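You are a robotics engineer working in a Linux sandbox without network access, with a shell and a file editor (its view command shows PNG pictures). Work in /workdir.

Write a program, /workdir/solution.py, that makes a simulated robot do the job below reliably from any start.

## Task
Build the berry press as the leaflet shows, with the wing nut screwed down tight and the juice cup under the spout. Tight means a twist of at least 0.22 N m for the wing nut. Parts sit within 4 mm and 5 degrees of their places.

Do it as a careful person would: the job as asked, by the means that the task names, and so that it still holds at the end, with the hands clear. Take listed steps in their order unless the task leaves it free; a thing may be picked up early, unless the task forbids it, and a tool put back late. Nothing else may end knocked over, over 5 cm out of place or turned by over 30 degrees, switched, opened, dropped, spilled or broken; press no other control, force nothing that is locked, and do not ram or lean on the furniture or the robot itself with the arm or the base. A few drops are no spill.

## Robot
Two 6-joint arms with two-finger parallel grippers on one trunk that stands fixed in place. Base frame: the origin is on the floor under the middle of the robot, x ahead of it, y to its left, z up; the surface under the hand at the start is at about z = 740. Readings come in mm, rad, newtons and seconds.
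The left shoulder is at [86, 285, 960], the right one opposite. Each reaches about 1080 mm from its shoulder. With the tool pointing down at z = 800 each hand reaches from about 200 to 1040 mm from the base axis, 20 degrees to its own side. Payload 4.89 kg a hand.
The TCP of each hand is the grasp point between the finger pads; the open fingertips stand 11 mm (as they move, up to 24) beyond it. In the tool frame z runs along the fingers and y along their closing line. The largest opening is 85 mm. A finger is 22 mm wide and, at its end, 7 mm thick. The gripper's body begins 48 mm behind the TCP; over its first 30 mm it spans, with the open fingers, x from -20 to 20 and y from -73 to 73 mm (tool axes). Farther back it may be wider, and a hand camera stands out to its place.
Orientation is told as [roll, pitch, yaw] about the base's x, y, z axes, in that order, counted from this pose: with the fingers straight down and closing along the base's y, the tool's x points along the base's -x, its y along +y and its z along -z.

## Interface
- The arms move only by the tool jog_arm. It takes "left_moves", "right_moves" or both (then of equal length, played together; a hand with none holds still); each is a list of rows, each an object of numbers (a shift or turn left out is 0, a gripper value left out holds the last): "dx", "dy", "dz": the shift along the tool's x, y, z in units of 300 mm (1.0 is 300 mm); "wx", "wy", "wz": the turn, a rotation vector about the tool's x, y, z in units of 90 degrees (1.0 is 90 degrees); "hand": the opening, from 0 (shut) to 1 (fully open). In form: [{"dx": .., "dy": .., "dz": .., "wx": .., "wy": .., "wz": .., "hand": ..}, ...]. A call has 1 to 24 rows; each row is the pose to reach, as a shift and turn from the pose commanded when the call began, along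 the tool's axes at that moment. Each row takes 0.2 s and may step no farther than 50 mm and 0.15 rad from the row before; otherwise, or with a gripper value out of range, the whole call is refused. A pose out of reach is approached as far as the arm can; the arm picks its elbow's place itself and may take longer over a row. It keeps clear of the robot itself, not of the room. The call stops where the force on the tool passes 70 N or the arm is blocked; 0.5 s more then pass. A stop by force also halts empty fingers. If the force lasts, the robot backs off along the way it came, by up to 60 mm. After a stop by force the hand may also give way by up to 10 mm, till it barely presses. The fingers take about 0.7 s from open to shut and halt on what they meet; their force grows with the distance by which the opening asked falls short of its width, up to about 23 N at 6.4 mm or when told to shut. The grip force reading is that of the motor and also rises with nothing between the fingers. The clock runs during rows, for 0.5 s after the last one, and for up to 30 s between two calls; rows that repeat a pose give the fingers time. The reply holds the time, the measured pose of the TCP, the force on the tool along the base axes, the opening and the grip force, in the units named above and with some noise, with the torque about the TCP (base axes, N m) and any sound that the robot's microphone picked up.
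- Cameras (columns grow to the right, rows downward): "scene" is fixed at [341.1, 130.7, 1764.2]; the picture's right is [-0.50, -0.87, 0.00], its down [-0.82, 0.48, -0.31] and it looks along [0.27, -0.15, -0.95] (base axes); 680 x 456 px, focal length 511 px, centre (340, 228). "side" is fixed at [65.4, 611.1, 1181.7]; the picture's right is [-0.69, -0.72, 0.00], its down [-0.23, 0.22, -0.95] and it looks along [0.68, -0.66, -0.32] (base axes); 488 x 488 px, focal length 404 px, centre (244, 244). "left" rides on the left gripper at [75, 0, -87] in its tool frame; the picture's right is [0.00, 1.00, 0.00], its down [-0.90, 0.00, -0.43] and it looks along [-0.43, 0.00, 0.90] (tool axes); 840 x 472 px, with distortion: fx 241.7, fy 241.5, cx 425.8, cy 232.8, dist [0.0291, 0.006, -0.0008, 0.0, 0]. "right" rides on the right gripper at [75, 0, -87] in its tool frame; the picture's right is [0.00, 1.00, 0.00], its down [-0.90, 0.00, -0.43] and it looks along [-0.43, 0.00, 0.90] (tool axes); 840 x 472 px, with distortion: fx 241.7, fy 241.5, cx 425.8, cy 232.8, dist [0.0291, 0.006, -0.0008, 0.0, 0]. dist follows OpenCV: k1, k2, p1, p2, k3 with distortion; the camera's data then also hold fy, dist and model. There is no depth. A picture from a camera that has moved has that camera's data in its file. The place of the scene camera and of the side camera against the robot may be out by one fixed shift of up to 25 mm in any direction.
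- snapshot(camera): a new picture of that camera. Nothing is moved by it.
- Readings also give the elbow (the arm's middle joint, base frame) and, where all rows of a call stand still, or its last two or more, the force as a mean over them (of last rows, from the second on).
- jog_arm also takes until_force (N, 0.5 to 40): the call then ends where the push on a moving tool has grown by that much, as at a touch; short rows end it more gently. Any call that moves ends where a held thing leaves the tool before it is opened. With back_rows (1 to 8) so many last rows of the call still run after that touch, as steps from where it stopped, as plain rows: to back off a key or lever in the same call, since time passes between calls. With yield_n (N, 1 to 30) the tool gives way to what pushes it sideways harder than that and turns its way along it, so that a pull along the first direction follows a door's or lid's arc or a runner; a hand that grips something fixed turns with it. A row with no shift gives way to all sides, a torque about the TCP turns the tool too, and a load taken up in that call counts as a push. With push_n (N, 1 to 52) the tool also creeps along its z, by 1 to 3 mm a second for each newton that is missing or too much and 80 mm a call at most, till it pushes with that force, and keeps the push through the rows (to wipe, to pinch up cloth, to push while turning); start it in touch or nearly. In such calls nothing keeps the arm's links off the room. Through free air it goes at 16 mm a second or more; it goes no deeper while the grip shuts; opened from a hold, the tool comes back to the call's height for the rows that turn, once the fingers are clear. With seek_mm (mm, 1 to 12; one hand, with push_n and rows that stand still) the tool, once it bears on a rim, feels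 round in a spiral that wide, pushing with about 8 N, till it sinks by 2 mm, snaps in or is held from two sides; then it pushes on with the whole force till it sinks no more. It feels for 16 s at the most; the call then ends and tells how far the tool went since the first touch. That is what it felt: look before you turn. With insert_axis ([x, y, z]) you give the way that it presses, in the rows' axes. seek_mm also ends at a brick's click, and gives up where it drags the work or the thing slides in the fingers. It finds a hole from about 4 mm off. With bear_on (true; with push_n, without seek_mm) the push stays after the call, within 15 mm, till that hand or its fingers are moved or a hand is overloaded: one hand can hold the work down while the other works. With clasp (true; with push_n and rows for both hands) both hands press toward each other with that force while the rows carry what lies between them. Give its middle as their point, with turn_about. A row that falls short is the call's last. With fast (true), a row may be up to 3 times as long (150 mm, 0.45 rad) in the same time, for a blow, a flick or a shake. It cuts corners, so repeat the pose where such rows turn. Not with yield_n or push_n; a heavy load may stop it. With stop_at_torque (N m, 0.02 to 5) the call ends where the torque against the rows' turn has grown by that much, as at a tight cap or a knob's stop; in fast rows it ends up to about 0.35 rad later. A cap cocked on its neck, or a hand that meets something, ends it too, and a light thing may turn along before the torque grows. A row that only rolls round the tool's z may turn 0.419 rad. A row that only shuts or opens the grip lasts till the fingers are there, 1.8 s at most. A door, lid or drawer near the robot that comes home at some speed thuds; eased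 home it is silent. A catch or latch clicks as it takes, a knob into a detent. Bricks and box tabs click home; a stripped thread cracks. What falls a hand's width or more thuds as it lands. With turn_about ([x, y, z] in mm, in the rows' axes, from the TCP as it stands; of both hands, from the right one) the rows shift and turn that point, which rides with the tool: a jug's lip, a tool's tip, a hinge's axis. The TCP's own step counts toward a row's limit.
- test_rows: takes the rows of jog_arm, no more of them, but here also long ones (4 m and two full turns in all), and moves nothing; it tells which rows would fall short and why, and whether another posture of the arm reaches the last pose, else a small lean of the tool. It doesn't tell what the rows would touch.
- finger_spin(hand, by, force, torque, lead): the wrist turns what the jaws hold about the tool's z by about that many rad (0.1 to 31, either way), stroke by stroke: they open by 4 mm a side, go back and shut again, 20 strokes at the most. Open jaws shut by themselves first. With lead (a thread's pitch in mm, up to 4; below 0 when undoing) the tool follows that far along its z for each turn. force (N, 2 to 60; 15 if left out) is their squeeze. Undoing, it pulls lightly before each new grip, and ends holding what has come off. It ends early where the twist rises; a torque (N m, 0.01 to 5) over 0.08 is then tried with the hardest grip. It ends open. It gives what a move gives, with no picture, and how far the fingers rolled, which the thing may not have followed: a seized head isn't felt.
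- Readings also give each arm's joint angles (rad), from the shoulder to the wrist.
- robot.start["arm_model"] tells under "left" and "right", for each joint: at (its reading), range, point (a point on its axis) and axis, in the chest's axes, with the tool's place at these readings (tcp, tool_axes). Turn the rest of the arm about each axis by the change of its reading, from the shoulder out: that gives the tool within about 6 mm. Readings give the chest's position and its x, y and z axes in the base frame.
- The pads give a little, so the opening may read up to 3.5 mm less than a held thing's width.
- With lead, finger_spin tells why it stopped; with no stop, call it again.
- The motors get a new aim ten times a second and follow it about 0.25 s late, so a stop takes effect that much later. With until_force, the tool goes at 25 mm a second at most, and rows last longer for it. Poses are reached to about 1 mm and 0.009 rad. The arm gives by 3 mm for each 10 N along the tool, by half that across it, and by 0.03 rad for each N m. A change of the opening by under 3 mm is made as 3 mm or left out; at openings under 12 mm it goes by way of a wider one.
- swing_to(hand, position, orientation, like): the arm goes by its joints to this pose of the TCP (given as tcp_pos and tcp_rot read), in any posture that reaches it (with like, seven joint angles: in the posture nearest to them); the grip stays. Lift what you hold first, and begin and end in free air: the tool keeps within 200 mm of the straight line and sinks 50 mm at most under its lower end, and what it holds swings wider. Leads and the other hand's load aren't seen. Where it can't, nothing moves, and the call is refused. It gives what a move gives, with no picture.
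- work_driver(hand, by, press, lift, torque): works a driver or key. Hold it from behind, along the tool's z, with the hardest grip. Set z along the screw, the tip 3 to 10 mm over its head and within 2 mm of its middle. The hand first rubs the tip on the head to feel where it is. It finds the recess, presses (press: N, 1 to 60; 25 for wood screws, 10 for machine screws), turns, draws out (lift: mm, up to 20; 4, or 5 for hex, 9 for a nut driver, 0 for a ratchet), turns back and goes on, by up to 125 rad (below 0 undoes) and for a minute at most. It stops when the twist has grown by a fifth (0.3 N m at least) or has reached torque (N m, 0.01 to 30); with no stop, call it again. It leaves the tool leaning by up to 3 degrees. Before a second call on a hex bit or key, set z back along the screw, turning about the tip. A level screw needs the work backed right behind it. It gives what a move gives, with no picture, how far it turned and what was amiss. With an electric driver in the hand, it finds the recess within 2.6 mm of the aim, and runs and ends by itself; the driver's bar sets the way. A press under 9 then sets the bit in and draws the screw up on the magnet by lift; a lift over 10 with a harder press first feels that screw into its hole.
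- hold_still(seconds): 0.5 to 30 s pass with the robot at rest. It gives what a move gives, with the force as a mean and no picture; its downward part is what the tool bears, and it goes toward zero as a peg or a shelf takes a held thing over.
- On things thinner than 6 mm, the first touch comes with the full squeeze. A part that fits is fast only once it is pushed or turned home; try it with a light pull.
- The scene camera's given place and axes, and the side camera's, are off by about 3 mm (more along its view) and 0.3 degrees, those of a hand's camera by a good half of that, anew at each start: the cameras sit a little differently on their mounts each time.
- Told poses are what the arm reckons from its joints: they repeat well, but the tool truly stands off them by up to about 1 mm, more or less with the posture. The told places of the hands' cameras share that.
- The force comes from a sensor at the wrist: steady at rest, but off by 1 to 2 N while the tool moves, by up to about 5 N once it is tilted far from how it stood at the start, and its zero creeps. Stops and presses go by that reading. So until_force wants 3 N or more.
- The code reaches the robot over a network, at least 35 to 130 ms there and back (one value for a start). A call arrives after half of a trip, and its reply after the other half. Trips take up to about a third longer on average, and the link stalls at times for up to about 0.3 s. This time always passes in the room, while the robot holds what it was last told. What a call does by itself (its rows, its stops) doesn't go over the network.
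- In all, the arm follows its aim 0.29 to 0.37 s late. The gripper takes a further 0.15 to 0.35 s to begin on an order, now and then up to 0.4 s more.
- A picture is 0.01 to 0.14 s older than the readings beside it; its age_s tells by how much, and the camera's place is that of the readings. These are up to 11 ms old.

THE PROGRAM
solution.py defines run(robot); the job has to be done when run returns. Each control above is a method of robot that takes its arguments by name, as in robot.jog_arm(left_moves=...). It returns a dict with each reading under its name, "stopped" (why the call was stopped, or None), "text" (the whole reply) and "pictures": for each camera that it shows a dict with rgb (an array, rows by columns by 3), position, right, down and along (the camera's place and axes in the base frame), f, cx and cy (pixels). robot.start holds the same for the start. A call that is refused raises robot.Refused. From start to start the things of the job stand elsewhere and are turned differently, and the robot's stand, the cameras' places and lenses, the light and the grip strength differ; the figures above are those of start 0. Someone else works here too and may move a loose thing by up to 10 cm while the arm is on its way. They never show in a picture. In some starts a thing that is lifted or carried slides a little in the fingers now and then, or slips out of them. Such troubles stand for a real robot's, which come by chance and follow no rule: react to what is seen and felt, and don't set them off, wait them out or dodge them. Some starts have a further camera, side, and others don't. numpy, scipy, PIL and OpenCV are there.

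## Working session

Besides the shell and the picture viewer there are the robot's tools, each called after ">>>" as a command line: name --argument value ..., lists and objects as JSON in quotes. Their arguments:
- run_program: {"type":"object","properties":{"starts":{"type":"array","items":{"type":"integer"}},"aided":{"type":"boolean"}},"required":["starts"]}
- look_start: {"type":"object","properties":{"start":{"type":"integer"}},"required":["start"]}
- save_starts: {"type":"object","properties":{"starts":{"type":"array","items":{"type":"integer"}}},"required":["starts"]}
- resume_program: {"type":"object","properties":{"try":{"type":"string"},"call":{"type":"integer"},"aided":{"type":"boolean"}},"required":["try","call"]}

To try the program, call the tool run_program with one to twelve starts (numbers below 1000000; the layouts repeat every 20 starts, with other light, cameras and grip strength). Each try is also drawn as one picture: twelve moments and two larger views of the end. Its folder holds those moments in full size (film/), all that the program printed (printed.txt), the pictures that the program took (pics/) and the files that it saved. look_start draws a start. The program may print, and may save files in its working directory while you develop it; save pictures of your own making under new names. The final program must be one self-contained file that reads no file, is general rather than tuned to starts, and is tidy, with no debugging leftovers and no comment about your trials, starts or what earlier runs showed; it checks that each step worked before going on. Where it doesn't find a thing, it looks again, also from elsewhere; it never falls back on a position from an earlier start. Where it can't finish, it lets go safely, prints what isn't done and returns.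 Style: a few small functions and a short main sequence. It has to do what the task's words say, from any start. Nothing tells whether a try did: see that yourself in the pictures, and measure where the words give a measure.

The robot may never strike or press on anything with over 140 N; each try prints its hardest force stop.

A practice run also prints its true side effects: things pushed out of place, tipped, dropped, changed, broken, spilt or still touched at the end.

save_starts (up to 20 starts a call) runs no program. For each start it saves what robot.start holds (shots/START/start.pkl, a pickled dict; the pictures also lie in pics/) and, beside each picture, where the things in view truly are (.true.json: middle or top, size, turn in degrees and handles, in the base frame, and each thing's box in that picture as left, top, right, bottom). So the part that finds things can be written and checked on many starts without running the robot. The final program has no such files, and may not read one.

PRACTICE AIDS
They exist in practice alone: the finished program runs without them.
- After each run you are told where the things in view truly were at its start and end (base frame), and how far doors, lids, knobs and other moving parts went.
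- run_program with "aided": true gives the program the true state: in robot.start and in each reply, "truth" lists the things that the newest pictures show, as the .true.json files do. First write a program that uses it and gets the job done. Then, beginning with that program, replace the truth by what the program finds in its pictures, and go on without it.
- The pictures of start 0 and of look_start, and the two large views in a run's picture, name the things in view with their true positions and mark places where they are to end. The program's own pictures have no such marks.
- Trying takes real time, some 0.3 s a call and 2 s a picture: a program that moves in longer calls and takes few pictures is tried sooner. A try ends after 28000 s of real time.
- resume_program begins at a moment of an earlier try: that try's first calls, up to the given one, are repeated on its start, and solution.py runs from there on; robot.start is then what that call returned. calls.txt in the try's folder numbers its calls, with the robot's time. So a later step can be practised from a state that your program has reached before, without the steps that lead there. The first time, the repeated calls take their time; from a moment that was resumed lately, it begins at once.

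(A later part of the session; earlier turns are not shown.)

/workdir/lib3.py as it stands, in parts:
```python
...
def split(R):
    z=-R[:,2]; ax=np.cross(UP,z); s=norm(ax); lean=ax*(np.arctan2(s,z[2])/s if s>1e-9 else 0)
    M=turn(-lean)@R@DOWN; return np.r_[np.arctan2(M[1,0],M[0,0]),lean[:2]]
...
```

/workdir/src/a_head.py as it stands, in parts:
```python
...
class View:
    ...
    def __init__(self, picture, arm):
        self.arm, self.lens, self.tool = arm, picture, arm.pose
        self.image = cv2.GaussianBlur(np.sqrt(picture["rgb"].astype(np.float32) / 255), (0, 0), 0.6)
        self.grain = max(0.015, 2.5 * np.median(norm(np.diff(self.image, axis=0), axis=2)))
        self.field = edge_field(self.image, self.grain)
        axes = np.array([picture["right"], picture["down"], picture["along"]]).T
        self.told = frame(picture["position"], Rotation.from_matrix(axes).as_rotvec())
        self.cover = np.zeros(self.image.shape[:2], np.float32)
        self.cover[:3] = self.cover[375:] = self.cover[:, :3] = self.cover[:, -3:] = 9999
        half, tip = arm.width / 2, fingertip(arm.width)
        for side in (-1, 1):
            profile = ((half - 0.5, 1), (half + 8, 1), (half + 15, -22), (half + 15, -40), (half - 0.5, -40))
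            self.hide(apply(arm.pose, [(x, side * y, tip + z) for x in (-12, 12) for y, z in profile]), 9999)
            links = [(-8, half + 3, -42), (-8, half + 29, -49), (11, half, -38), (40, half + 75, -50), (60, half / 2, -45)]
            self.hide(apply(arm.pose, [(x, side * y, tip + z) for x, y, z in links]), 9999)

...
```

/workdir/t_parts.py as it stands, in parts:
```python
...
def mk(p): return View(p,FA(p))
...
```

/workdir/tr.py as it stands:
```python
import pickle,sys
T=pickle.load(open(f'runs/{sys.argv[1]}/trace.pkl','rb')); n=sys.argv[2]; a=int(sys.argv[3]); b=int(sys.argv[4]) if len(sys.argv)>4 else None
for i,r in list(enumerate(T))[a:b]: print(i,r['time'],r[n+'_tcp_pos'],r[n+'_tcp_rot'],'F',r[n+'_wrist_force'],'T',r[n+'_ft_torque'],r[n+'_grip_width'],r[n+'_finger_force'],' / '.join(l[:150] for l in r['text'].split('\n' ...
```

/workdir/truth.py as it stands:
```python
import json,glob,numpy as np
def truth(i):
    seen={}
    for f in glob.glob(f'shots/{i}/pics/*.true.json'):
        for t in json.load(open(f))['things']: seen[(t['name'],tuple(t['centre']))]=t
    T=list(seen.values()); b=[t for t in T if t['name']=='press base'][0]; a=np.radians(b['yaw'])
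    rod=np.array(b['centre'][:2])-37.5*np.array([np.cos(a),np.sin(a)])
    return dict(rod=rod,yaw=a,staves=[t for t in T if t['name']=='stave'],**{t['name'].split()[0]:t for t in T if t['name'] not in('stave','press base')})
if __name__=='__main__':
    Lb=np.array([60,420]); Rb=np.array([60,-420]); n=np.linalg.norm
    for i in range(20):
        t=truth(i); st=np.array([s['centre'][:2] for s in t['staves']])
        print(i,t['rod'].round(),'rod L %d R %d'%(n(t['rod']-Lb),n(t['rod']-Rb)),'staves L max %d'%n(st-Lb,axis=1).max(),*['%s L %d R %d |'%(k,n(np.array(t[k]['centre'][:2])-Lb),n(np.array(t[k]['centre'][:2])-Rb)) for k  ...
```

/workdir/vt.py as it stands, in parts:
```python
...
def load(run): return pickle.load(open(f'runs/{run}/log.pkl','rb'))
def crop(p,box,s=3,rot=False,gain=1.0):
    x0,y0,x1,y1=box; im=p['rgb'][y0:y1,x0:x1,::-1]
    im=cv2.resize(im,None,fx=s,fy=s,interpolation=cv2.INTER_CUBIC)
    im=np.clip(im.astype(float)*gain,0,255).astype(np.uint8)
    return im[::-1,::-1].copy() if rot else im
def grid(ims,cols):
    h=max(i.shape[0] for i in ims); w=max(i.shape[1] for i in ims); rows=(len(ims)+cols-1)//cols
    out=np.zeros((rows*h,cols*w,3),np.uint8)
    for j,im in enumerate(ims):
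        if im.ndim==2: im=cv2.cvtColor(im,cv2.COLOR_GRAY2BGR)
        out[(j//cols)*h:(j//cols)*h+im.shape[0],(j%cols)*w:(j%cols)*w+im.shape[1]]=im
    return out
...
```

View /workdir/start0/pics/000_scene.png

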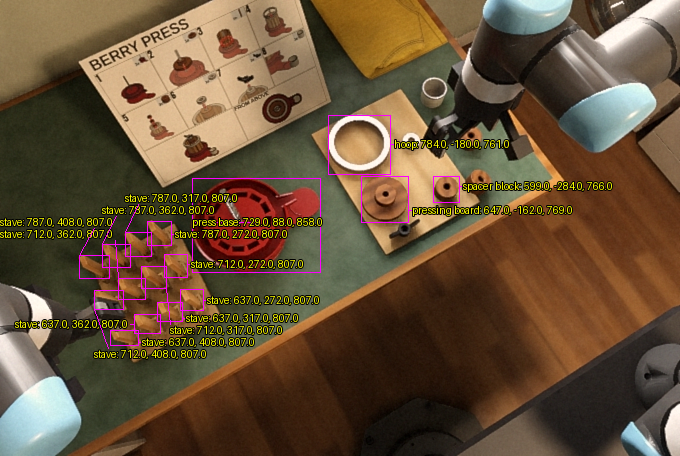

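View /workdir/start0/pics/000_side.png

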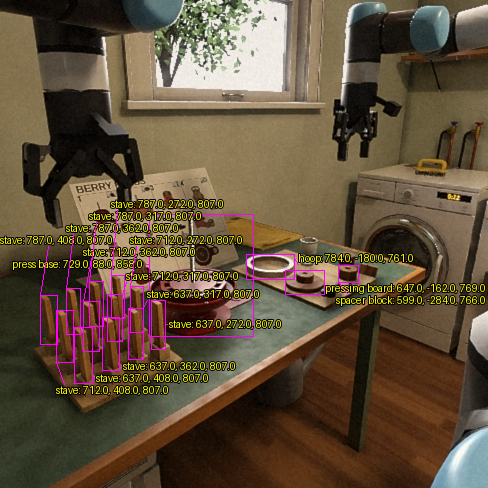

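```bash
cd /workdir && for r in 008_start5 011_start0 012_start0 013_start0 014_start0 015_start0; do echo "#### $r"; sed -n '/^def half/,$p' runs/$r/solution.py; done
```

```text
#### 008_start5
def half(a): return (a+np.pi/2)%np.pi-np.pi/2
OUT=[]
def note(*a): OUT.append(' '.join(map(str,a))); open('notes.txt','w').write('\n'.join(OUT)+'\n')
def rel(h,t): return (h.R.T@(t['centre']-h.pos)).round(1)
def carry(h,name,idx,pts,**k):
    t0=h.r['time']; p0=h.pos; a=rel(h,things(h,name)[idx]); h.move(*pts,**k); t=things(h,name)[idx]
    if h.width<3:
        h.jog([{}]*8); t2=things(h,name)[idx]
        note('LOST',name,idx,'start',t0,p0,'now',h.r['time'],h.pos,'path',np.round(pts).tolist(),t['centre'],t['tilt'],'->',t2['centre'],t2['yaw'],t2['tilt']); h.snap(f'lost_{name}{idx}'); return False
    b=rel(h,t)
    if np.linalg.norm(a-b)>1.8 or t['tilt']>2: note('SLID',name,idx,t0,a,b,t['tilt'])
    return True
def main(robot):
    import builtins; builtins.print=lambda *a,**k:None
    L=Hand(robot,'left'); R=Hand(robot,'right')
    c,a=press(L)
    R.move([c[0]-60,c[1]-420,1020],yaw=0); R.snap('survey1')
    R.move([c[0]+60,c[1]-420,960],yaw=0); R.snap('survey2'); R.snap('scene','scene')
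    if len([t for t in R.r['truth']])<15: note('few',len(R.r['truth']))
    for name,off,z,w in [('pressing board',0,792,70),('hoop',-61,782,40),('spacer block',0,None,70)]*2:
        if not things(R,name): continue
        t=things(R,name)[0]; p=np.array(t['centre'])
        if t['tilt']>2: continue
        z=z or p[2]+20; q=p[:2]+[0,off]
        R.move(np.r_[q,900],yaw=0,hand=w); t2=things(R,name)[0]
        R.move(np.r_[q,830]); t3=things(R,name)[0]
        R.move(np.r_[q,z],step=5,until_force=5); t4=things(R,name)[0]
        if t4['centre']!=t['centre']: note('MOVED',name,R.r['time'],t['centre'],t2['centre'],t3['centre'],t4['centre'],t4['tilt']); R.move(np.r_[q,900]); continue
        R.grip(0); s=[c[0]-140,c[1]-170]
        if carry(R,name,0,[np.r_[q,1000],np.r_[s,1000]]) and carry(R,name,0,[np.r_[q,1000],np.r_[q,z+15]]):
            R.move(np.r_[q,z-3],step=5,until_force=5)
        R.grip(w); R.move(np.r_[R.pos[:2],max(900,R.pos[2])])
    R.move([c[0]-100,c[1]-550,1020],yaw=0)
    L.move([c[0]-20,c[1]+220,1020],yaw=0,hand=28); L.snap('rack'); L.snap('scene2','scene')
    S=things(L,'stave'); order=sorted(range(len(S)),key=lambda i:(i%4*-1,i))
    for i,j in enumerate(order):
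        t=things(L,'stave')[j]; p=np.array(t['centre'][:2]); yaw=half(np.radians(t['yaw']+90))
        L.move(np.r_[L.pos[:2],1000],np.r_[p,1000],np.r_[p,900],yaw=yaw,hand=28)
        t2=things(L,'stave')[j]
        if np.linalg.norm(np.subtract(t2['centre'],t['centre']))>2: note('MOVED',t,t2); continue
        L.move(np.r_[t2['centre'][:2],868]); L.grip(0)
        c2,a=press(L)
        if np.linalg.norm(c2-c)>2: note('PRESS MOVED',c,c2)
        c=c2; b=a+np.radians(30)*[0,1,-1,2,-2,3,-3,4,-4,5,-5,6][i]; q=c+55.5*unit(b)
        via=c+70*unit(a+np.pi/2*np.sign(np.sin(b-a)+1e-3)) if np.cos(b-a)>0.1 else q
        if not carry(L,'stave',j,[np.r_[L.pos[:2],920]],yaw=yaw): L.grip(28); continue
        if not carry(L,'stave',j,[np.r_[L.pos[:2],1040],np.r_[via,1040],np.r_[q,1040]],yaw=half(b+np.pi/2)): L.grip(28); continue
        if not carry(L,'stave',j,[np.r_[q,955]]): L.grip(28); continue
        L.move(np.r_[q,933],step=5,until_force=12); L.grip(18)
    L.move(np.r_[L.pos[:2],1010],np.r_[c,1010],yaw=0,hand=85); L.snap('done')
#### 011_start0
def half(a): return (a+np.pi/2)%np.pi-np.pi/2
def main(robot):
    L=Hand(robot,'left'); R=Hand(robot,'right')
    c=np.array([728.3,125.4]); q=np.array([784.2,-180.1]); off=np.array([0,-61.])
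    R.move(np.r_[q+off,900],yaw=0,hand=40); R.up(800); R.up(783); R.grip(0); R.say('grip'); R.up(1020); R.snap('hoop_held'); note(things(R,'hoop'))
    R.move(np.r_[c+off,1020]); R.up(955); R.snap('hoop_hover'); note(things(R,'hoop'))
    R.feel(926,5); R.say('touch'); note(things(R,'hoop')); R.snap('hoop_touch')
    R.grip(30); R.say('open'); note(things(R,'hoop')); R.up(1010); R.move(np.r_[c,1010],hand=85); R.snap('hoop_done'); R.snap('side','side'); note(things(R,'hoop'),press(R))
#### 012_start0
def half(a): return (a+np.pi/2)%np.pi-np.pi/2
def main(robot):
    L=Hand(robot,'left'); R=Hand(robot,'right')
    c=np.array([728.3,125.4])
    def fit(name,z,yaw=0,w=62):
        R.up(1030,lean=R.ang[1:]); R.move(np.r_[c,1030],yaw=yaw); R.snap(name+'_hover'); R.feel(z,6); R.say(name); R.grip(w); R.up(1010); R.snap(name+'_done')
    R.move([599.6,-283.8,1010],yaw=0,hand=70); R.up(777); R.grip(0); R.say('g'); fit('s1',934); note(things(R,'spacer block'))
    R.move([675.8,-401.9,1010],yaw=0,hand=70); R.up(765); R.grip(0); R.say('g'); fit('s2',934)
    ax=turn([.32,.01,0])@UP; p=np.array([578.1,-358.1,775.1])
    R.move([578,-380,1010],yaw=np.pi/2,lean=(.32,.01),hand=70); R.move(p+60*ax,lean=(.32,.01)); R.move(p-3*ax,lean=(.32,.01)); R.grip(0); R.say('g'); fit('s3',934)
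    R.move([734.4,-283.7,1010],yaw=0,hand=60); R.up(800); R.up(776); R.grip(0); R.say('g'); fit('w',960,w=50)
    R.move([567.3,-159.5,1010],yaw=np.pi/2,hand=50); R.up(800); R.up(778); R.grip(0); R.say('g'); R.up(1030); R.move(np.r_[c,1030],yaw=0); R.snap('n_hover')
    R.up(1012); R.feel(975,4); R.say('nut touch'); R.snap('n_touch'); R.snap('side','side'); note(R.j,R.r['text'].split('\n')[-3:],press(R))
#### 013_start0
def half(a): return (a+np.pi/2)%np.pi-np.pi/2
def main(robot):
    L=Hand(robot,'left'); R=Hand(robot,'right')
    def roll(a,n,**k): return R.jog([{'wz':a*(i+1)/n/(np.pi/2)} for i in range(n)],**k)
    R.jog([{}]*2,push_n=4); R.say('push')
    for i in range(4): roll(np.pi/4,3,push_n=4,stop_at_torque=.15); R.say('roll')
    note(press(R))
    for k in range(4):
        R.grip(85); roll(-np.pi,9); R.say('back'); R.grip(0); R.say('grip')
        for i in range(2):
            r=roll(np.pi/2,6,push_n=4,stop_at_torque=.15); R.say('roll'); note(things(R,'press base')[0]['yaw'])
            if r['stopped']: R.snap('stop'); return
#### 014_start0
def half(a): return (a+np.pi/2)%np.pi-np.pi/2
def main(robot):
    L=Hand(robot,'left'); R=Hand(robot,'right')
    def roll(a,n,lead=1.75,**k): return R.jog([{'wz':a*(i+1)/n/(np.pi/2),'dz':lead*a*(i+1)/n/2/np.pi/300} for i in range(n)],**k)
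    z=984.5
    for k in range(9):
        R.grip(85); R.move([728.4,125.3,z],yaw=R.ang[0]+np.pi); R.say('back'); R.grip(0); R.say('grip')
        r=roll(np.pi,12,stop_at_torque=.12); R.say('roll'); note(things(R,'press base')[0]['yaw']); z-=.875
        if r['stopped']: R.snap('stop'); return
#### 015_start0
def half(a): return (a+np.pi/2)%np.pi-np.pi/2
def main(robot):
    L=Hand(robot,'left'); R=Hand(robot,'right')
    for k in range(16):
        R.jog([{'wz':.025/(np.pi/2)}]*2); R.say('step'); note(things(R,'press base')[0]['yaw'],things(R,'spacer block')[0]['yaw'],things(R,'pressing board')[0]['yaw'])
    R.snap('stop')
```

```bash
cd /workdir && python3 truth.py; python3 - <<'E'
import pickle
s=pickle.load(open('shots/0/start.pkl','rb')); print(s.keys()); print(s['text'][:1500]); print(s['arm_model']['right'])
print({k:(v if k!='rgb' else v.shape) for k,v in s['pictures']['left'].items()})
E
```

```text
0 [728. 125.] rod L 730 R 862 staves L max 741 hoop L 940 R 762 | pressing L 826 R 641 | spacer L 886 R 555 | rack gap 147
1 [852. 263.] rod L 806 R 1045 staves L max 838 hoop L 938 R 911 | pressing L 811 R 799 | spacer L 1085 R 878 | rack gap 160
2 [768. 114.] rod L 771 R 887 staves L max 805 hoop L 979 R 810 | pressing L 862 R 687 | spacer L 1088 R 751 | rack gap 159
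3 [620. 126.] rod L 632 R 782 staves L max 644 hoop L 875 R 680 | pressing L 758 R 551 | spacer L 1010 R 688 | rack gap 146
4 [765.  94.] rod L 776 R 873 staves L max 790 hoop L 979 R 810 | pressing L 827 R 630 | spacer L 1090 R 825 | rack gap 178
5 [596.  91.] rod L 628 R 741 staves L max 658 hoop L 865 R 668 | pressing L 758 R 551 | spacer L 959 R 538 | rack gap 182
6 [652. 148.] rod L 650 R 820 staves L max 634 hoop L 837 R 685 | pressing L 727 R 572 | spacer L 964 R 717 | rack gap 175
7 [774. 110.] rod L 777 R 889 staves L max 800 hoop L 1114 R 921 | pressing L 862 R 687 | spacer L 962 R 668 | rack gap 161
8 [709. 116.] rod L 716 R 841 staves L max 746 hoop L 940 R 762 | pressing L 826 R 641 | spacer L 1073 R 704 | rack gap 158
9 [789. 159.] rod L 773 R 930 staves L max 832 hoop L 990 R 873 | pressing L 868 R 752 | spacer L 1127 R 852 | rack gap 164
10 [600. 151.] rod L 603 R 786 staves L max 640 hoop L 847 R 715 | pressing L 721 R 576 | spacer L 963 R 714 | rack gap 173
11 [671. 219.] rod L 643 R 884 staves L max 732 hoop L 879 R 799 | pressing L 759 R 687 | spacer L 767 R 567 | rack gap 154
12 [852. 107.] rod L 851 R 950 staves L max 886 hoop L 1060 R 906 | pressing L 939 R 780 | spacer L 1167 R 924 | rack gap 167
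13 [736.  69.] rod L 761 R 834 staves L max 801 hoop L 1010 R 796 | pressing L 897 R 670 | spacer L 1166 R 843 | rack gap 154
14 [638.  90.] rod L 665 R 771 staves L max 692 hoop L 915 R 740 | pressing L 791 R 595 | spacer L 1057 R 751 | rack gap 182
15 [828. 182.] rod L 804 R 976 staves L max 832 hoop L 1000 R 874 | pressing L 868 R 752 | spacer L 969 R 644 | rack gap 141
16 [646. 165.] rod L 638 R 828 staves L max 634 hoop L 842 R 707 | pressing L 721 R 576 | spacer L 1001 R 644 | rack gap 158
17 [792. 172.] rod L 773 R 942 staves L max 783 hoop L 972 R 852 | pressing L 838 R 714 | spacer L 1103 R 857 | rack gap 151
18 [669. 231.] rod L 637 R 891 staves L max 682 hoop L 839 R 754 | pressing L 721 R 645 | spacer L 959 R 774 | rack gap 142
19 [813. 195.] rod L 786 R 972 staves L max 860 hoop L 963 R 891 | pressing L 839 R 774 | spacer L 992 R 714 | rack gap 178
dict_keys(['stopped', 'text', 'time', 'left_tcp_pos', 'left_tcp_rot', 'left_wrist_force', 'left_ft_torque', 'left_grip_width', 'left_finger_force', 'left_joint angles', 'left_elbow', 'right_tcp_pos', 'right_tcp_rot', 'right_wrist_force', 'right_ft_torque', 'right_grip_width', 'right_finger_force', 'right_joint angles', 'right_elbow', 'chest position', 'chest axes', 'pictures', 'arm_model'])
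time: 0.0
left_tcp_pos: [589.0, 386.6, 1051.1]
left_tcp_rot: [0.0, 0.0, 0.0]
left_wrist_force: [0.0, 0.0, 0.0]
left_ft_torque: [0.0, 0.0, 0.0]
left_grip_width: 85.2
left_finger_force: 0.0
left_joint angles: [-0.192, 0.075, 0.0, 1.73, 1.805, 1.571, -0.192]
left_elbow: [91.9, 419.1, 1383.9]
right_tcp_pos: [578.7, -228.1, 1081.4]
right_tcp_rot: [0.001, 0.0, 0.0]
right_wrist_force: [0.0, 0.0, 0.0]
right_ft_torque: [0.0, 0.0, 0.0]
right_grip_width: 85.2
right_finger_force: 0.0
right_joint angles: [0.108, 0.115, 0.0, 1.606, 1.721, 1.569, 0.108]
right_elbow: [108.1, -408.0, 1382.0]
chest position: [0.1, 0.1, 960.2]
chest axes: [[1.0, 0.0, 0.0], [0.0, 1.0, 0.0], [0.0, 0.0, 1.0]]
{'at': [0.10873, 0.11502, 0.0, 1.60605, 1.72159, 1.56905, 0.10856], 'range': [[-2.96706, 2.96706], [-1.65806, 1.95477], [0.0, 0.0], [0.03491, 2.86234], [-1.15192, 4.76475], [-2.96706, 2.96706], [-3.05433, 3.05433]], 'point': [[60.0, -420.0, 0.0], [45.0, -282.8, 0.0], [45.0, -282.8, 0.0], [107.7, -407.8, 422.2], [493.0, -365.7, 363.5], [479.2, -239.5, 363.5], [578.7, -228.4, 263.6]], 'axis': [[0.0, 0.0, 1.0], [-0.1085, 0.9941, 0.0], [0.0, 0.0, 0.0], [-0.1085, 0.9941, 0.0], [0.1085, -0.9941, 0.0], [-0.9941, -0.1085, -0.0005], [0.0003, 0.0018, -1.0]], 'slides': [False, False, False, False, False, False, False], 'tcp': [578.7, -228.2, 121.5], 'tool_axes': [[-1.0, 0.0, -0.0003], [0.0, 1.0, 0.0018], [0.0003, 0.0018, -1.0]]}
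{'position': array([ 512.9,  386.7, 1138.8]), 'right': array([-1.4e-03,  1.0e+00, -2.0e-04]), 'down': array([0.9031, 0.0014, 0.4295]), 'along': array([ 4.295e-01,  5.000e-04, -9.031e-01]), 'f': 241.7, 'cx': 425.8, 'cy': 232.8, 'fy': 241.5, 'dist': array([ 0.0291,  0.006 , -0.0008,  0.    ,  0.    ]), 'model': 'radial', 'age_s': 0.133, 'rgb': (472, 840, 3)}
```

```bash
cd /workdir && cat > /tmp/a.py <<'E'
import sys; sys.argv=sys.argv[:1]
exec(open('t_parts.py').read().split("if __name__")[0])
l=pickle.load(open('runs/008_start5/log.pkl','rb')); print(l.keys())
l2=pickle.load(open('runs/012_start0/log.pkl','rb')); print(l2.keys())
ims=[]
for p in (l['survey1'],l['rack'],l['done'],l2['s2_hover']):
    v=mk(p); im=p['rgb'][...,::-1].copy(); m=(v.cover>5000).astype(np.uint8)
    e=m-cv2.erode(m,None); im[e>0]=(0,255,255); ims.append(im)
cv2.imwrite('v/a.png',grid(ims,2))
E
python3 /tmp/a.py
```

```text
dict_keys(['survey1', 'survey2', 'scene', 'rack', 'scene2', 'done'])
dict_keys(['s1_hover', 's1_done', 's2_hover', 's2_done', 's3_hover', 's3_done', 'w_hover', 'w_done', 'n_hover', 'n_touch', 'side'])
```

View /workdir/v/a.png

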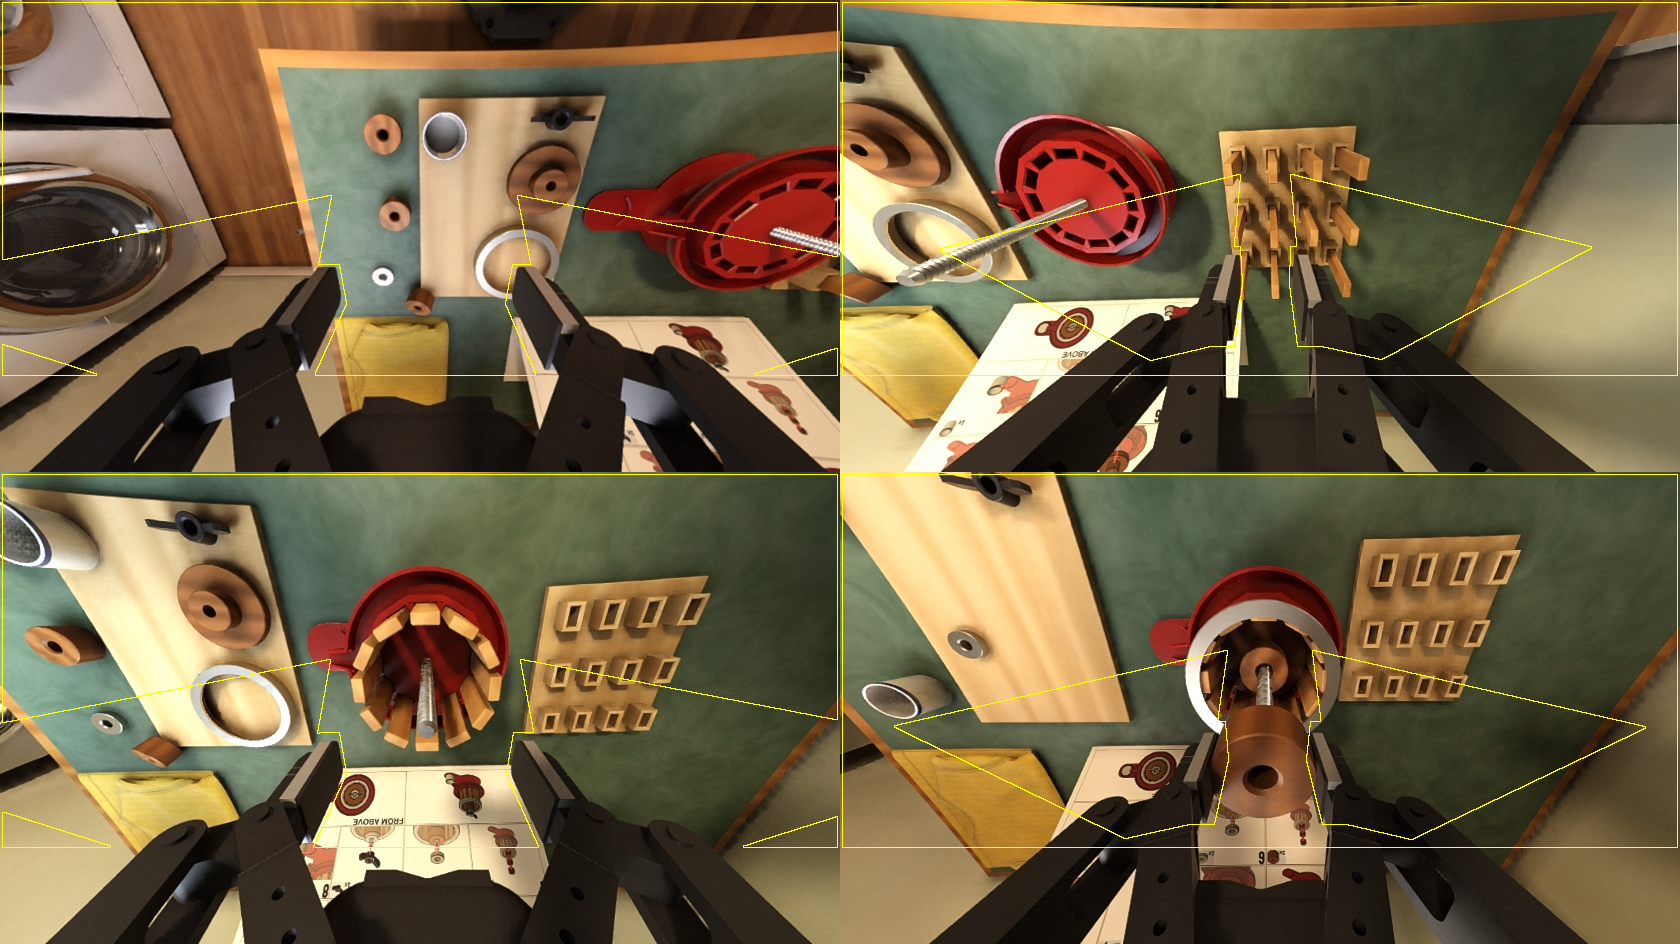

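```bash
cd /workdir && sed -i 's/(40, half + 75, -50), (60, half \/ 2, -45)\]/(-40, half + 75, -70), (-40, half, -70)]/' src/a_head.py && cat > /tmp/a.py <<'E'
import sys; sys.argv=sys.argv[:1]
exec(open('t_parts.py').read().split("if __name__")[0])
from vt import crop
l=pickle.load(open('runs/008_start5/log.pkl','rb'))
l2=pickle.load(open('runs/012_start0/log.pkl','rb'))
ims=[]
for p in (l['survey1'],l['rack'],l2['s2_hover']):
    v=mk(p); im=p['rgb'][...,::-1].copy(); m=(v.cover>5000).astype(np.uint8)
    e=m-cv2.erode(m,None); im[e>0]=(0,255,255); ims.append(im[220:])
ims.append(np.hstack([crop(l['survey1'],(390,270,460,330),4),crop(l['survey2'],(380,200,460,260),4)]))
cv2.imwrite('v/a.png',grid(ims,2))
print([t for t in l['survey1']['truth'] if t['name'] not in ('stave',)])
E
python3 /tmp/a.py
```

```text
[{'name': 'press base', 'centre': [597.0, 54.0, 858.0], 'size': [265.0, 190.0, 236.0], 'yaw': -89.0, 'tilt': 0, 'foot_top_z': [740.0, 976.0]}, {'name': 'hoop', 'centre': [684.0, -180.0, 761.0], 'size': [135.0, 135.0, 19.0], 'yaw': -90.0, 'tilt': 0, 'foot_top_z': [752.0, 771.0]}, {'name': 'pressing board', 'centre': [547.0, -162.0, 769.0], 'size': [98.0, 98.0, 34.0], 'yaw': -90.0, 'tilt': 0, 'foot_top_z': [752.0, 786.0]}, {'name': 'spacer block', 'centre': [597.0, -375.0, 754.0], 'size': [48.0, 46.0, 28.0], 'yaw': -109.0, 'tilt': 0, 'foot_top_z': [740.0, 768.0]}]
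```

View /workdir/v/a.png

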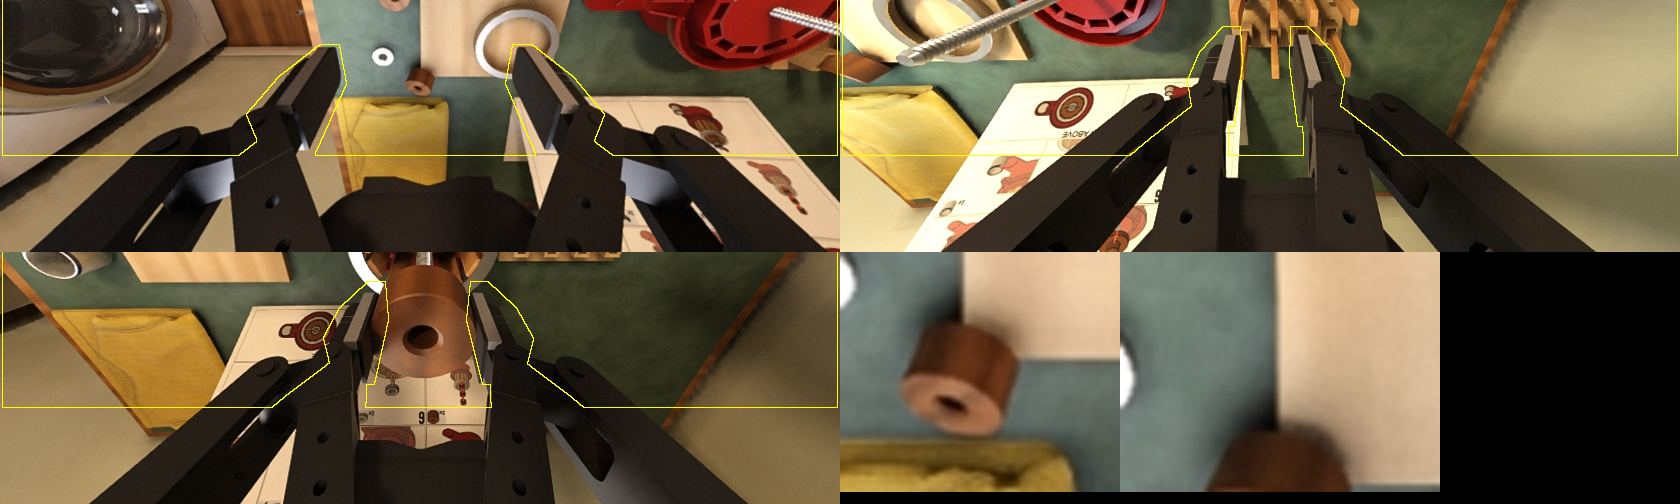

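```bash
cd /workdir && grep -h "" runs/00[78]_*/notes.txt 2>/dev/null | cut -c1-330; for f in runs/00[78]_*/printed.txt; do grep -H -E "LOST|SLID|MOVED" $f | cut -c1-330; done; python3 - <<'E'
from truth import truth
print([ (truth(i)['staves'][0]['foot_top_z'][0], truth(i)['hoop']['foot_top_z'][0], truth(i)['pressing']['foot_top_z'][0],truth(i)['hoop']['tilt']) for i in range(20)])
E
```

```text
MOVED pressing board 64.5 [546.0, -112.0, 769.0] [546.0, -112.0, 769.0] [561.0, -164.0, 769.0] [570.0, -197.0, 769.0] 0
SLID spacer block 0 91.8 [-0.7  0.1 19.8] [-0.5 -0.3 24.2] 0
SLID stave 1 201.4 [ 0.4  0.7 61.8] [ 0.3  0.1 63.9] 0
SLID stave 9 229.9 [ 0.7  0.1 61. ] [-0.8  0.6 63.1] 0
SLID hoop 0 82.1 [ 0.1 60.9 20. ] [ 0.2 59.9 32.2] 5
SLID hoop 0 85.4 [ 0.2 59.9 32.2] [ 0.1 60.4 31.6] 4
PRESS MOVED [638.34553476  90.49428857] [655.38413223 226.40865188]
MOVED {'name': 'stave', 'centre': [812.0, 323.0, 807.0], 'size': [10.0, 22.0, 110.0], 'yaw': -90.0, 'tilt': 0, 'foot_top_z': [752.0, 862.0]} {'name': 'stave', 'centre': [812.0, 328.0, 807.0], 'size': [10.0, 22.0, 110.0], 'yaw': -90.0, 'tilt': 4, 'foot_top_z': [752.0, 862.0]}
MOVED {'name': 'stave', 'centre': [887.0, 324.0, 807.0], 'size': [10.0, 22.0, 110.0], 'yaw': -90.0, 'tilt': 0, 'foot_top_z': [752.0, 862.0]} {'name': 'stave', 'centre': [887.0, 354.0, 807.0], 'size': [10.0, 22.0, 110.0], 'yaw': -89.0, 'tilt': 4, 'foot_top_z': [752.0, 862.0]}
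PRESS MOVED [828.30873113 182.47715601] [815.86629244 216.03831277]
MOVED hoop 83.9 [685.0, -138.0, 761.0] [685.0, -138.0, 761.0] [685.0, -138.0, 761.0] [669.0, -192.0, 761.0] 0
MOVED pressing board 45.6 [697.0, -161.0, 769.0] [697.0, -161.0, 769.0] [693.0, -191.0, 769.0] [693.0, -191.0, 769.0] 0
LOST pressing board 0 start 73.4 [569.4 -54.5 999.9] now 78.9 [ 646.9 -162.   809.8] path [[647.0, -162.0, 1000.0], [647.0, -162.0, 807.0]] [648.0, -164.0, 769.0] 0 -> [648.0, -164.0, 769.0] -90.0 0
SLID stave 4 283.0 [-0.4  0.4 61. ] [-0.9  0.2 64.1] 1
PRESS MOVED [788.57010038 159.22048069] [813.  279.5]
runs/007_start1/printed.txt:LOST 190.7 [ 831.3  323.5 1044.4] [0.339 0.003 0.004] F [-0.5  0.4 -0.3] T [-0.05 -0.06  0.  ] w 0.0 27.0 | heard: thud / stopped in row 7 (left hand): the held thing left the tool; the commanded pose is now the measured one
[(752.0, 752.0, 752.0, 0), (752.0, 752.0, 752.0, 0), (752.0, 752.0, 752.0, 0), (752.0, 752.0, 752.0, 0), (752.0, 752.0, 752.0, 0), (752.0, 752.0, 752.0, 0), (752.0, 752.0, 752.0, 0), (752.0, 739.0, 752.0, 6), (752.0, 752.0, 752.0, 0), (752.0, 752.0, 752.0, 0), (752.0, 752.0, 752.0, 0), (752.0, 752.0, 752.0, 0), (752.0, 752.0, 752.0, 0), (752.0, 752.0, 752.0, 0), (752.0, 752.0, 752.0, 0), (752.0, 752.0, 752.0, 0), (752.0, 752.0, 752.0, 0), (752.0, 752.0, 752.0, 0), (752.0, 752.0, 752.0, 0), (752.0, 752.0, 752.0, 0)]
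```

```bash
cd /workdir && grep -l "PRESS MOVED" runs/00[78]_*/notes.txt runs/00[78]_*/printed.txt 2>/dev/null; for f in runs/008_*/printed.txt; do echo $f; tail -n 3 $f | cut -c1-250; done | head -70; ls runs/008_start14
```

```text
runs/008_start14/notes.txt
runs/008_start15/notes.txt
runs/008_start9/notes.txt
runs/008_start10/printed.txt
runs/008_start11/printed.txt
runs/008_start13/printed.txt
runs/008_start14/printed.txt
runs/008_start15/printed.txt
runs/008_start16/printed.txt
runs/008_start21/printed.txt
runs/008_start5/printed.txt
runs/008_start6/printed.txt
runs/008_start7/printed.txt
runs/008_start8/printed.txt
runs/008_start9/printed.txt
calls.txt
film
film.png
log.pkl
notes.txt
pics
printed.txt
solution.py
trace.pkl
```

```bash
cd /workdir && for s in 14 15 9; do echo "== $s"; cut -c1-420 runs/008_start$s/notes.txt; done; grep -n -i -E "stopped|heard" -r runs/008_start14/calls.txt | head; head -c 600 runs/008_start14/calls.txt
```

```text
== 14
PRESS MOVED [638.34553476  90.49428857] [655.38413223 226.40865188]
== 15
MOVED {'name': 'stave', 'centre': [812.0, 323.0, 807.0], 'size': [10.0, 22.0, 110.0], 'yaw': -90.0, 'tilt': 0, 'foot_top_z': [752.0, 862.0]} {'name': 'stave', 'centre': [812.0, 328.0, 807.0], 'size': [10.0, 22.0, 110.0], 'yaw': -90.0, 'tilt': 4, 'foot_top_z': [752.0, 862.0]}
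MOVED {'name': 'stave', 'centre': [887.0, 324.0, 807.0], 'size': [10.0, 22.0, 110.0], 'yaw': -90.0, 'tilt': 0, 'foot_top_z': [752.0, 862.0]} {'name': 'stave', 'centre': [887.0, 354.0, 807.0], 'size': [10.0, 22.0, 110.0], 'yaw': -89.0, 'tilt': 4, 'foot_top_z': [752.0, 862.0]}
PRESS MOVED [828.30873113 182.47715601] [815.86629244 216.03831277]
== 9
PRESS MOVED [788.57010038 159.22048069] [813.  279.5]
1 1.6 s jog_arm
2 1.7 s snapshot
3 3.2 s jog_arm
4 3.3 s snapshot
5 3.4 s snapshot
6 5.4 s jog_arm
7 6.8 s jog_arm
8 9.3 s jog_arm
9 11.6 s jog_arm
10 14.2 s jog_arm
11 16.7 s jog_arm
12 18.4 s jog_arm
13 20.0 s jog_arm
14 21.6 s jog_arm
15 23.4 s jog_arm
16 24.7 s jog_arm
17 27.7 s jog_arm
18 29.3 s jog_arm
19 32.6 s jog_arm
20 36.0 s jog_arm
21 37.7 s jog_arm
22 39.2 s jog_arm
23 40.8 s jog_arm
24 42.4 s jog_arm
25 43.7 s jog_arm
26 46.5 s jog_arm
27 48.6 s jog_arm
28 52.3 s jog_arm
29 56.1 s jog_arm
30 57.9 s jog_arm
31 59.5 s jog_arm
32 61.0 s jog_arm
33 63.2 s jog_arm
34 64.6 s jog_arm
35
```

View /workdir/runs/008_start14/film.png

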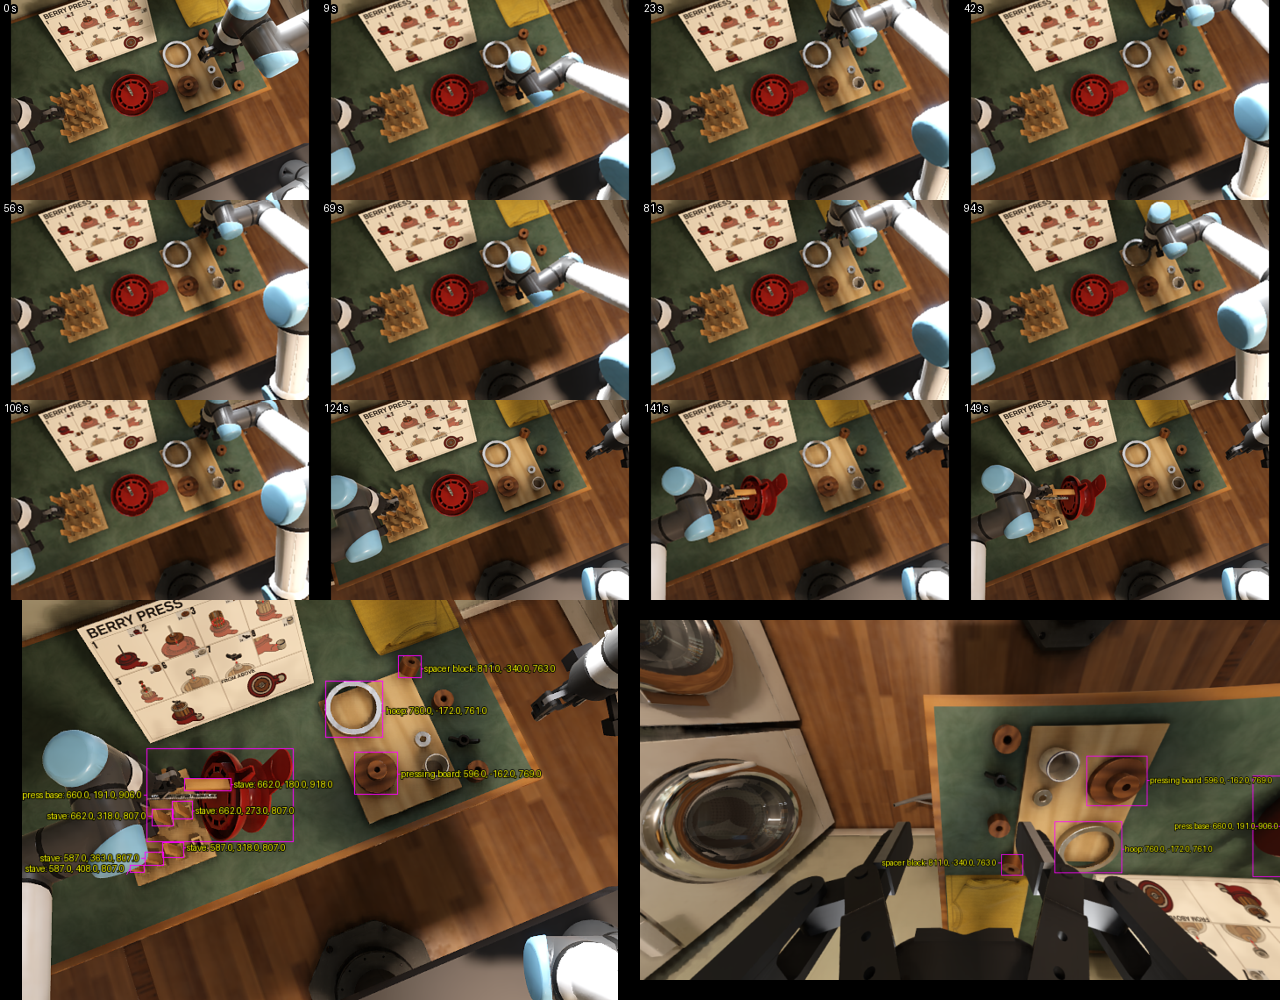

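```bash
cd /workdir && python3 - <<'E'
import pickle,collections
for run,n in (('010_start0','left'),('010_start0','right'),('011_start0','right'),('012_start0','right'),('014_start0','right'),('016_start0','right'),('007_start1','left')):
    try: T=pickle.load(open(f'runs/{run}/trace.pkl','rb'))
    except Exception as e: print(run,e); continue
    print(run,n,sorted({(r[n+'_grip_width']) for r in T if r[n+'_finger_force']>15}),collections.Counter(str(r['stopped'])[:140] for r in T))
E
python3 tr.py 014_start0 right 24 40 | cut -c1-260; python3 tr.py 013_start0 right 2 14 | cut -c1-260; df -h /workdir | tail -1
```

```text
010_start0 left [10.0] Counter({'None': 128, "stopped in row 6 (left hand): the force on the tool changed by as much as was asked; the commanded pose now lies on the row's line, as far a": 2})
010_start0 right [44.0] Counter({'None': 128, "stopped in row 6 (left hand): the force on the tool changed by as much as was asked; the commanded pose now lies on the row's line, as far a": 2})
011_start0 right [13.2] Counter({'None': 13, "stopped in row 6 (right hand): the force on the tool changed by as much as was asked; the commanded pose now lies on the row's line, as far ": 1})
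012_start0 right [24.8, 37.2, 46.4, 47.6, 48.0] Counter({'None': 43, "stopped in row 21 (right hand): the force on the tool changed by as much as was asked; the commanded pose now lies on the row's line, as far": 1, "stopped in row 15 (right hand): the force on the tool changed by as much as was asked; the commanded pose now lies on the row's line, as far": 1, "stopped in row 8 (right hand): the force on the tool changed by as much as was asked; the commanded pose now lies on the row's line, as far ": 1})
014_start0 right [24.8] Counter({'None': 41, 'stopped in row 6 (right hand): the torque grew by the amount asked; the commanded pose is now the measured one': 1})
016_start0 right [24.8, 52.4] Counter({'None': 17, "stopped in row 3 (right hand): the force on the tool changed by as much as was asked; the commanded pose now lies on the row's line, as far ": 1})
007_start1 left [0.0, 10.1] Counter({'None': 97, "stopped in row 8 (left hand): the force on the tool changed by as much as was asked; the commanded pose now lies on the row's line, as far a": 3, "stopped in row 12 (left hand): the force on the tool changed by as much as was asked; the commanded pose now lies on the row's line, as far ": 1, 'stopped in row 7 (left hand): the held thing left the tool; the commanded pose is now the measured one': 1})
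24 515.3 [728.5, 125.5, 980.3] [-0.002, 0.004, 0.611] F [-0.5, -0.8, 0.3] T [0.12, -0.09, 0.01] 84.8 0.0 
25 517.1 [728.3, 126.0, 981.2] [0.0, 0.004, 0.611] F [-1.1, 1.9, 1.0] T [0.07, 0.07, 0.02] 24.8 22.7 
26 520.3 [728.5, 126.2, 980.4] [-0.002, -0.005, -2.527] F [-2.6, 1.6, 2.7] T [0.2, 0.12, 0.04] 24.8 22.7 
27 522.1 [729.0, 125.6, 980.3] [0.003, -0.002, -2.531] F [-0.7, -0.1, 0.8] T [0.04, -0.1, 0.01] 85.2 0.0 
28 527.5 [728.0, 125.4, 979.8] [0.002, -0.002, 0.11] F [-0.4, -0.4, 0.7] T [0.07, -0.05, 0.02] 85.2 0.0 
29 529.4 [728.3, 125.5, 980.1] [-0.004, 0.0, 0.611] F [-0.4, -0.6, 0.3] T [0.1, -0.05, 0.02] 85.2 0.1 
30 531.0 [728.0, 126.2, 980.3] [-0.002, 0.0, 0.611] F [-1.4, 1.6, 0.2] T [0.09, -0.05, 0.01] 24.8 22.8 
31 534.5 [728.4, 126.2, 979.4] [-0.003, 0.0, -2.529] F [-0.4, 3.9, 0.4] T [0.16, 0.01, 0.04] 24.8 22.8 
32 536.9 [728.5, 126.0, 979.5] [-0.003, 0.0, -2.531] F [-0.2, -0.4, 0.3] T [0.08, -0.04, 0.01] 85.2 0.1 
33 542.3 [728.3, 125.1, 979.1] [-0.003, -0.004, 0.106] F [-0.7, -0.2, -0.2] T [0.05, -0.1, 0.02] 85.2 0.1 
34 544.2 [728.6, 125.0, 979.6] [0.002, 0.002, 0.611] F [-0.3, 0.0, 0.4] T [0.0, -0.04, 0.01] 85.2 0.1 
35 546.2 [727.9, 125.8, 979.9] [0.003, 0.002, 0.611] F [-1.5, 2.8, 2.0] T [0.01, -0.1, 0.03] 24.8 22.7 
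36 549.3 [728.7, 126.3, 978.8] [-0.005, -0.003, -2.524] F [-1.2, 2.9, 2.5] T [0.18, -0.13, 0.05] 24.8 23.2 
37 551.7 [728.8, 126.2, 978.7] [-0.005, -0.003, -2.526] F [-0.3, -0.2, 0.5] T [0.03, -0.06, 0.01] 85.2 0.1 
38 557.1 [728.2, 124.0, 977.9] [-0.007, 0.001, 0.108] F [-0.4, 0.3, 0.3] T [-0.02, -0.06, 0.02] 85.2 0.0 
39 559.0 [728.2, 125.4, 978.6] [0.006, -0.003, 0.616] F [-0.5, -0.1, 0.3] T [0.04, -0.08, 0.02] 85.2 0.0 
2 400.9 [728.5, 126.1, 987.7] [0.005, -0.005, 0.002] F [2.2, 2.5, 2.1] T [0.07, -0.01, 0.01] 24.8 23.1 
3 402.2 [728.4, 125.9, 987.5] [0.005, -0.002, -0.778] F [2.3, 2.7, 3.9] T [0.1, 0.05, 0.06] 24.8 23.1 
4 403.6 [728.2, 125.8, 987.3] [0.003, 0.0, -1.569] F [-0.1, 0.2, 3.2] T [0.06, 0.0, 0.06] 24.8 22.3 
5 405.0 [727.9, 126.1, 987.3] [0.002, -0.002, -2.353] F [-2.2, 0.8, 2.9] T [0.1, -0.01, 0.06] 24.8 22.3 
6 406.0 [727.8, 126.1, 987.2] [0.002, 0.0, -2.529] F [0.6, 3.8, 2.9] T [0.14, 0.0, 0.06] 24.8 22.2 
7 408.4 [727.8, 126.0, 987.1] [0.002, -0.002, -2.529] F [0.0, -0.9, 0.4] T [0.15, -0.01, 0.03] 85.2 0.1 
8 410.9 [728.8, 125.5, 986.2] [0.0, -0.005, 0.602] F [0.0, -0.6, 0.4] T [0.12, -0.01, 0.02] 85.2 0.1 
9 412.7 [728.1, 126.5, 986.3] [0.002, -0.005, 0.602] F [-1.2, 2.0, 0.8] T [0.14, 0.02, 0.03] 24.8 22.3 
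10 414.6 [728.1, 126.3, 985.9] [0.005, 0.0, -0.961] F [0.3, 3.7, 3.7] T [0.09, 0.08, 0.05] 24.8 22.4 
11 416.6 [727.9, 126.2, 985.5] [0.002, 0.005, -2.531] F [-0.3, 3.5, 3.6] T [0.11, 0.03, 0.05] 24.8 23.0 
12 418.8 [728.0, 126.2, 985.5] [0.002, 0.005, -2.532] F [-0.1, -0.9, 0.4] T [0.16, -0.01, 0.02] 85.2 0.0 
13 421.3 [728.6, 125.0, 983.9] [0.0, -0.004, 0.604] F [0.0, -0.7, 0.5] T [0.13, 0.0, 0.02] 85.2 0.1 
/dev/vda        252G  2.2G   80G   3% /
```

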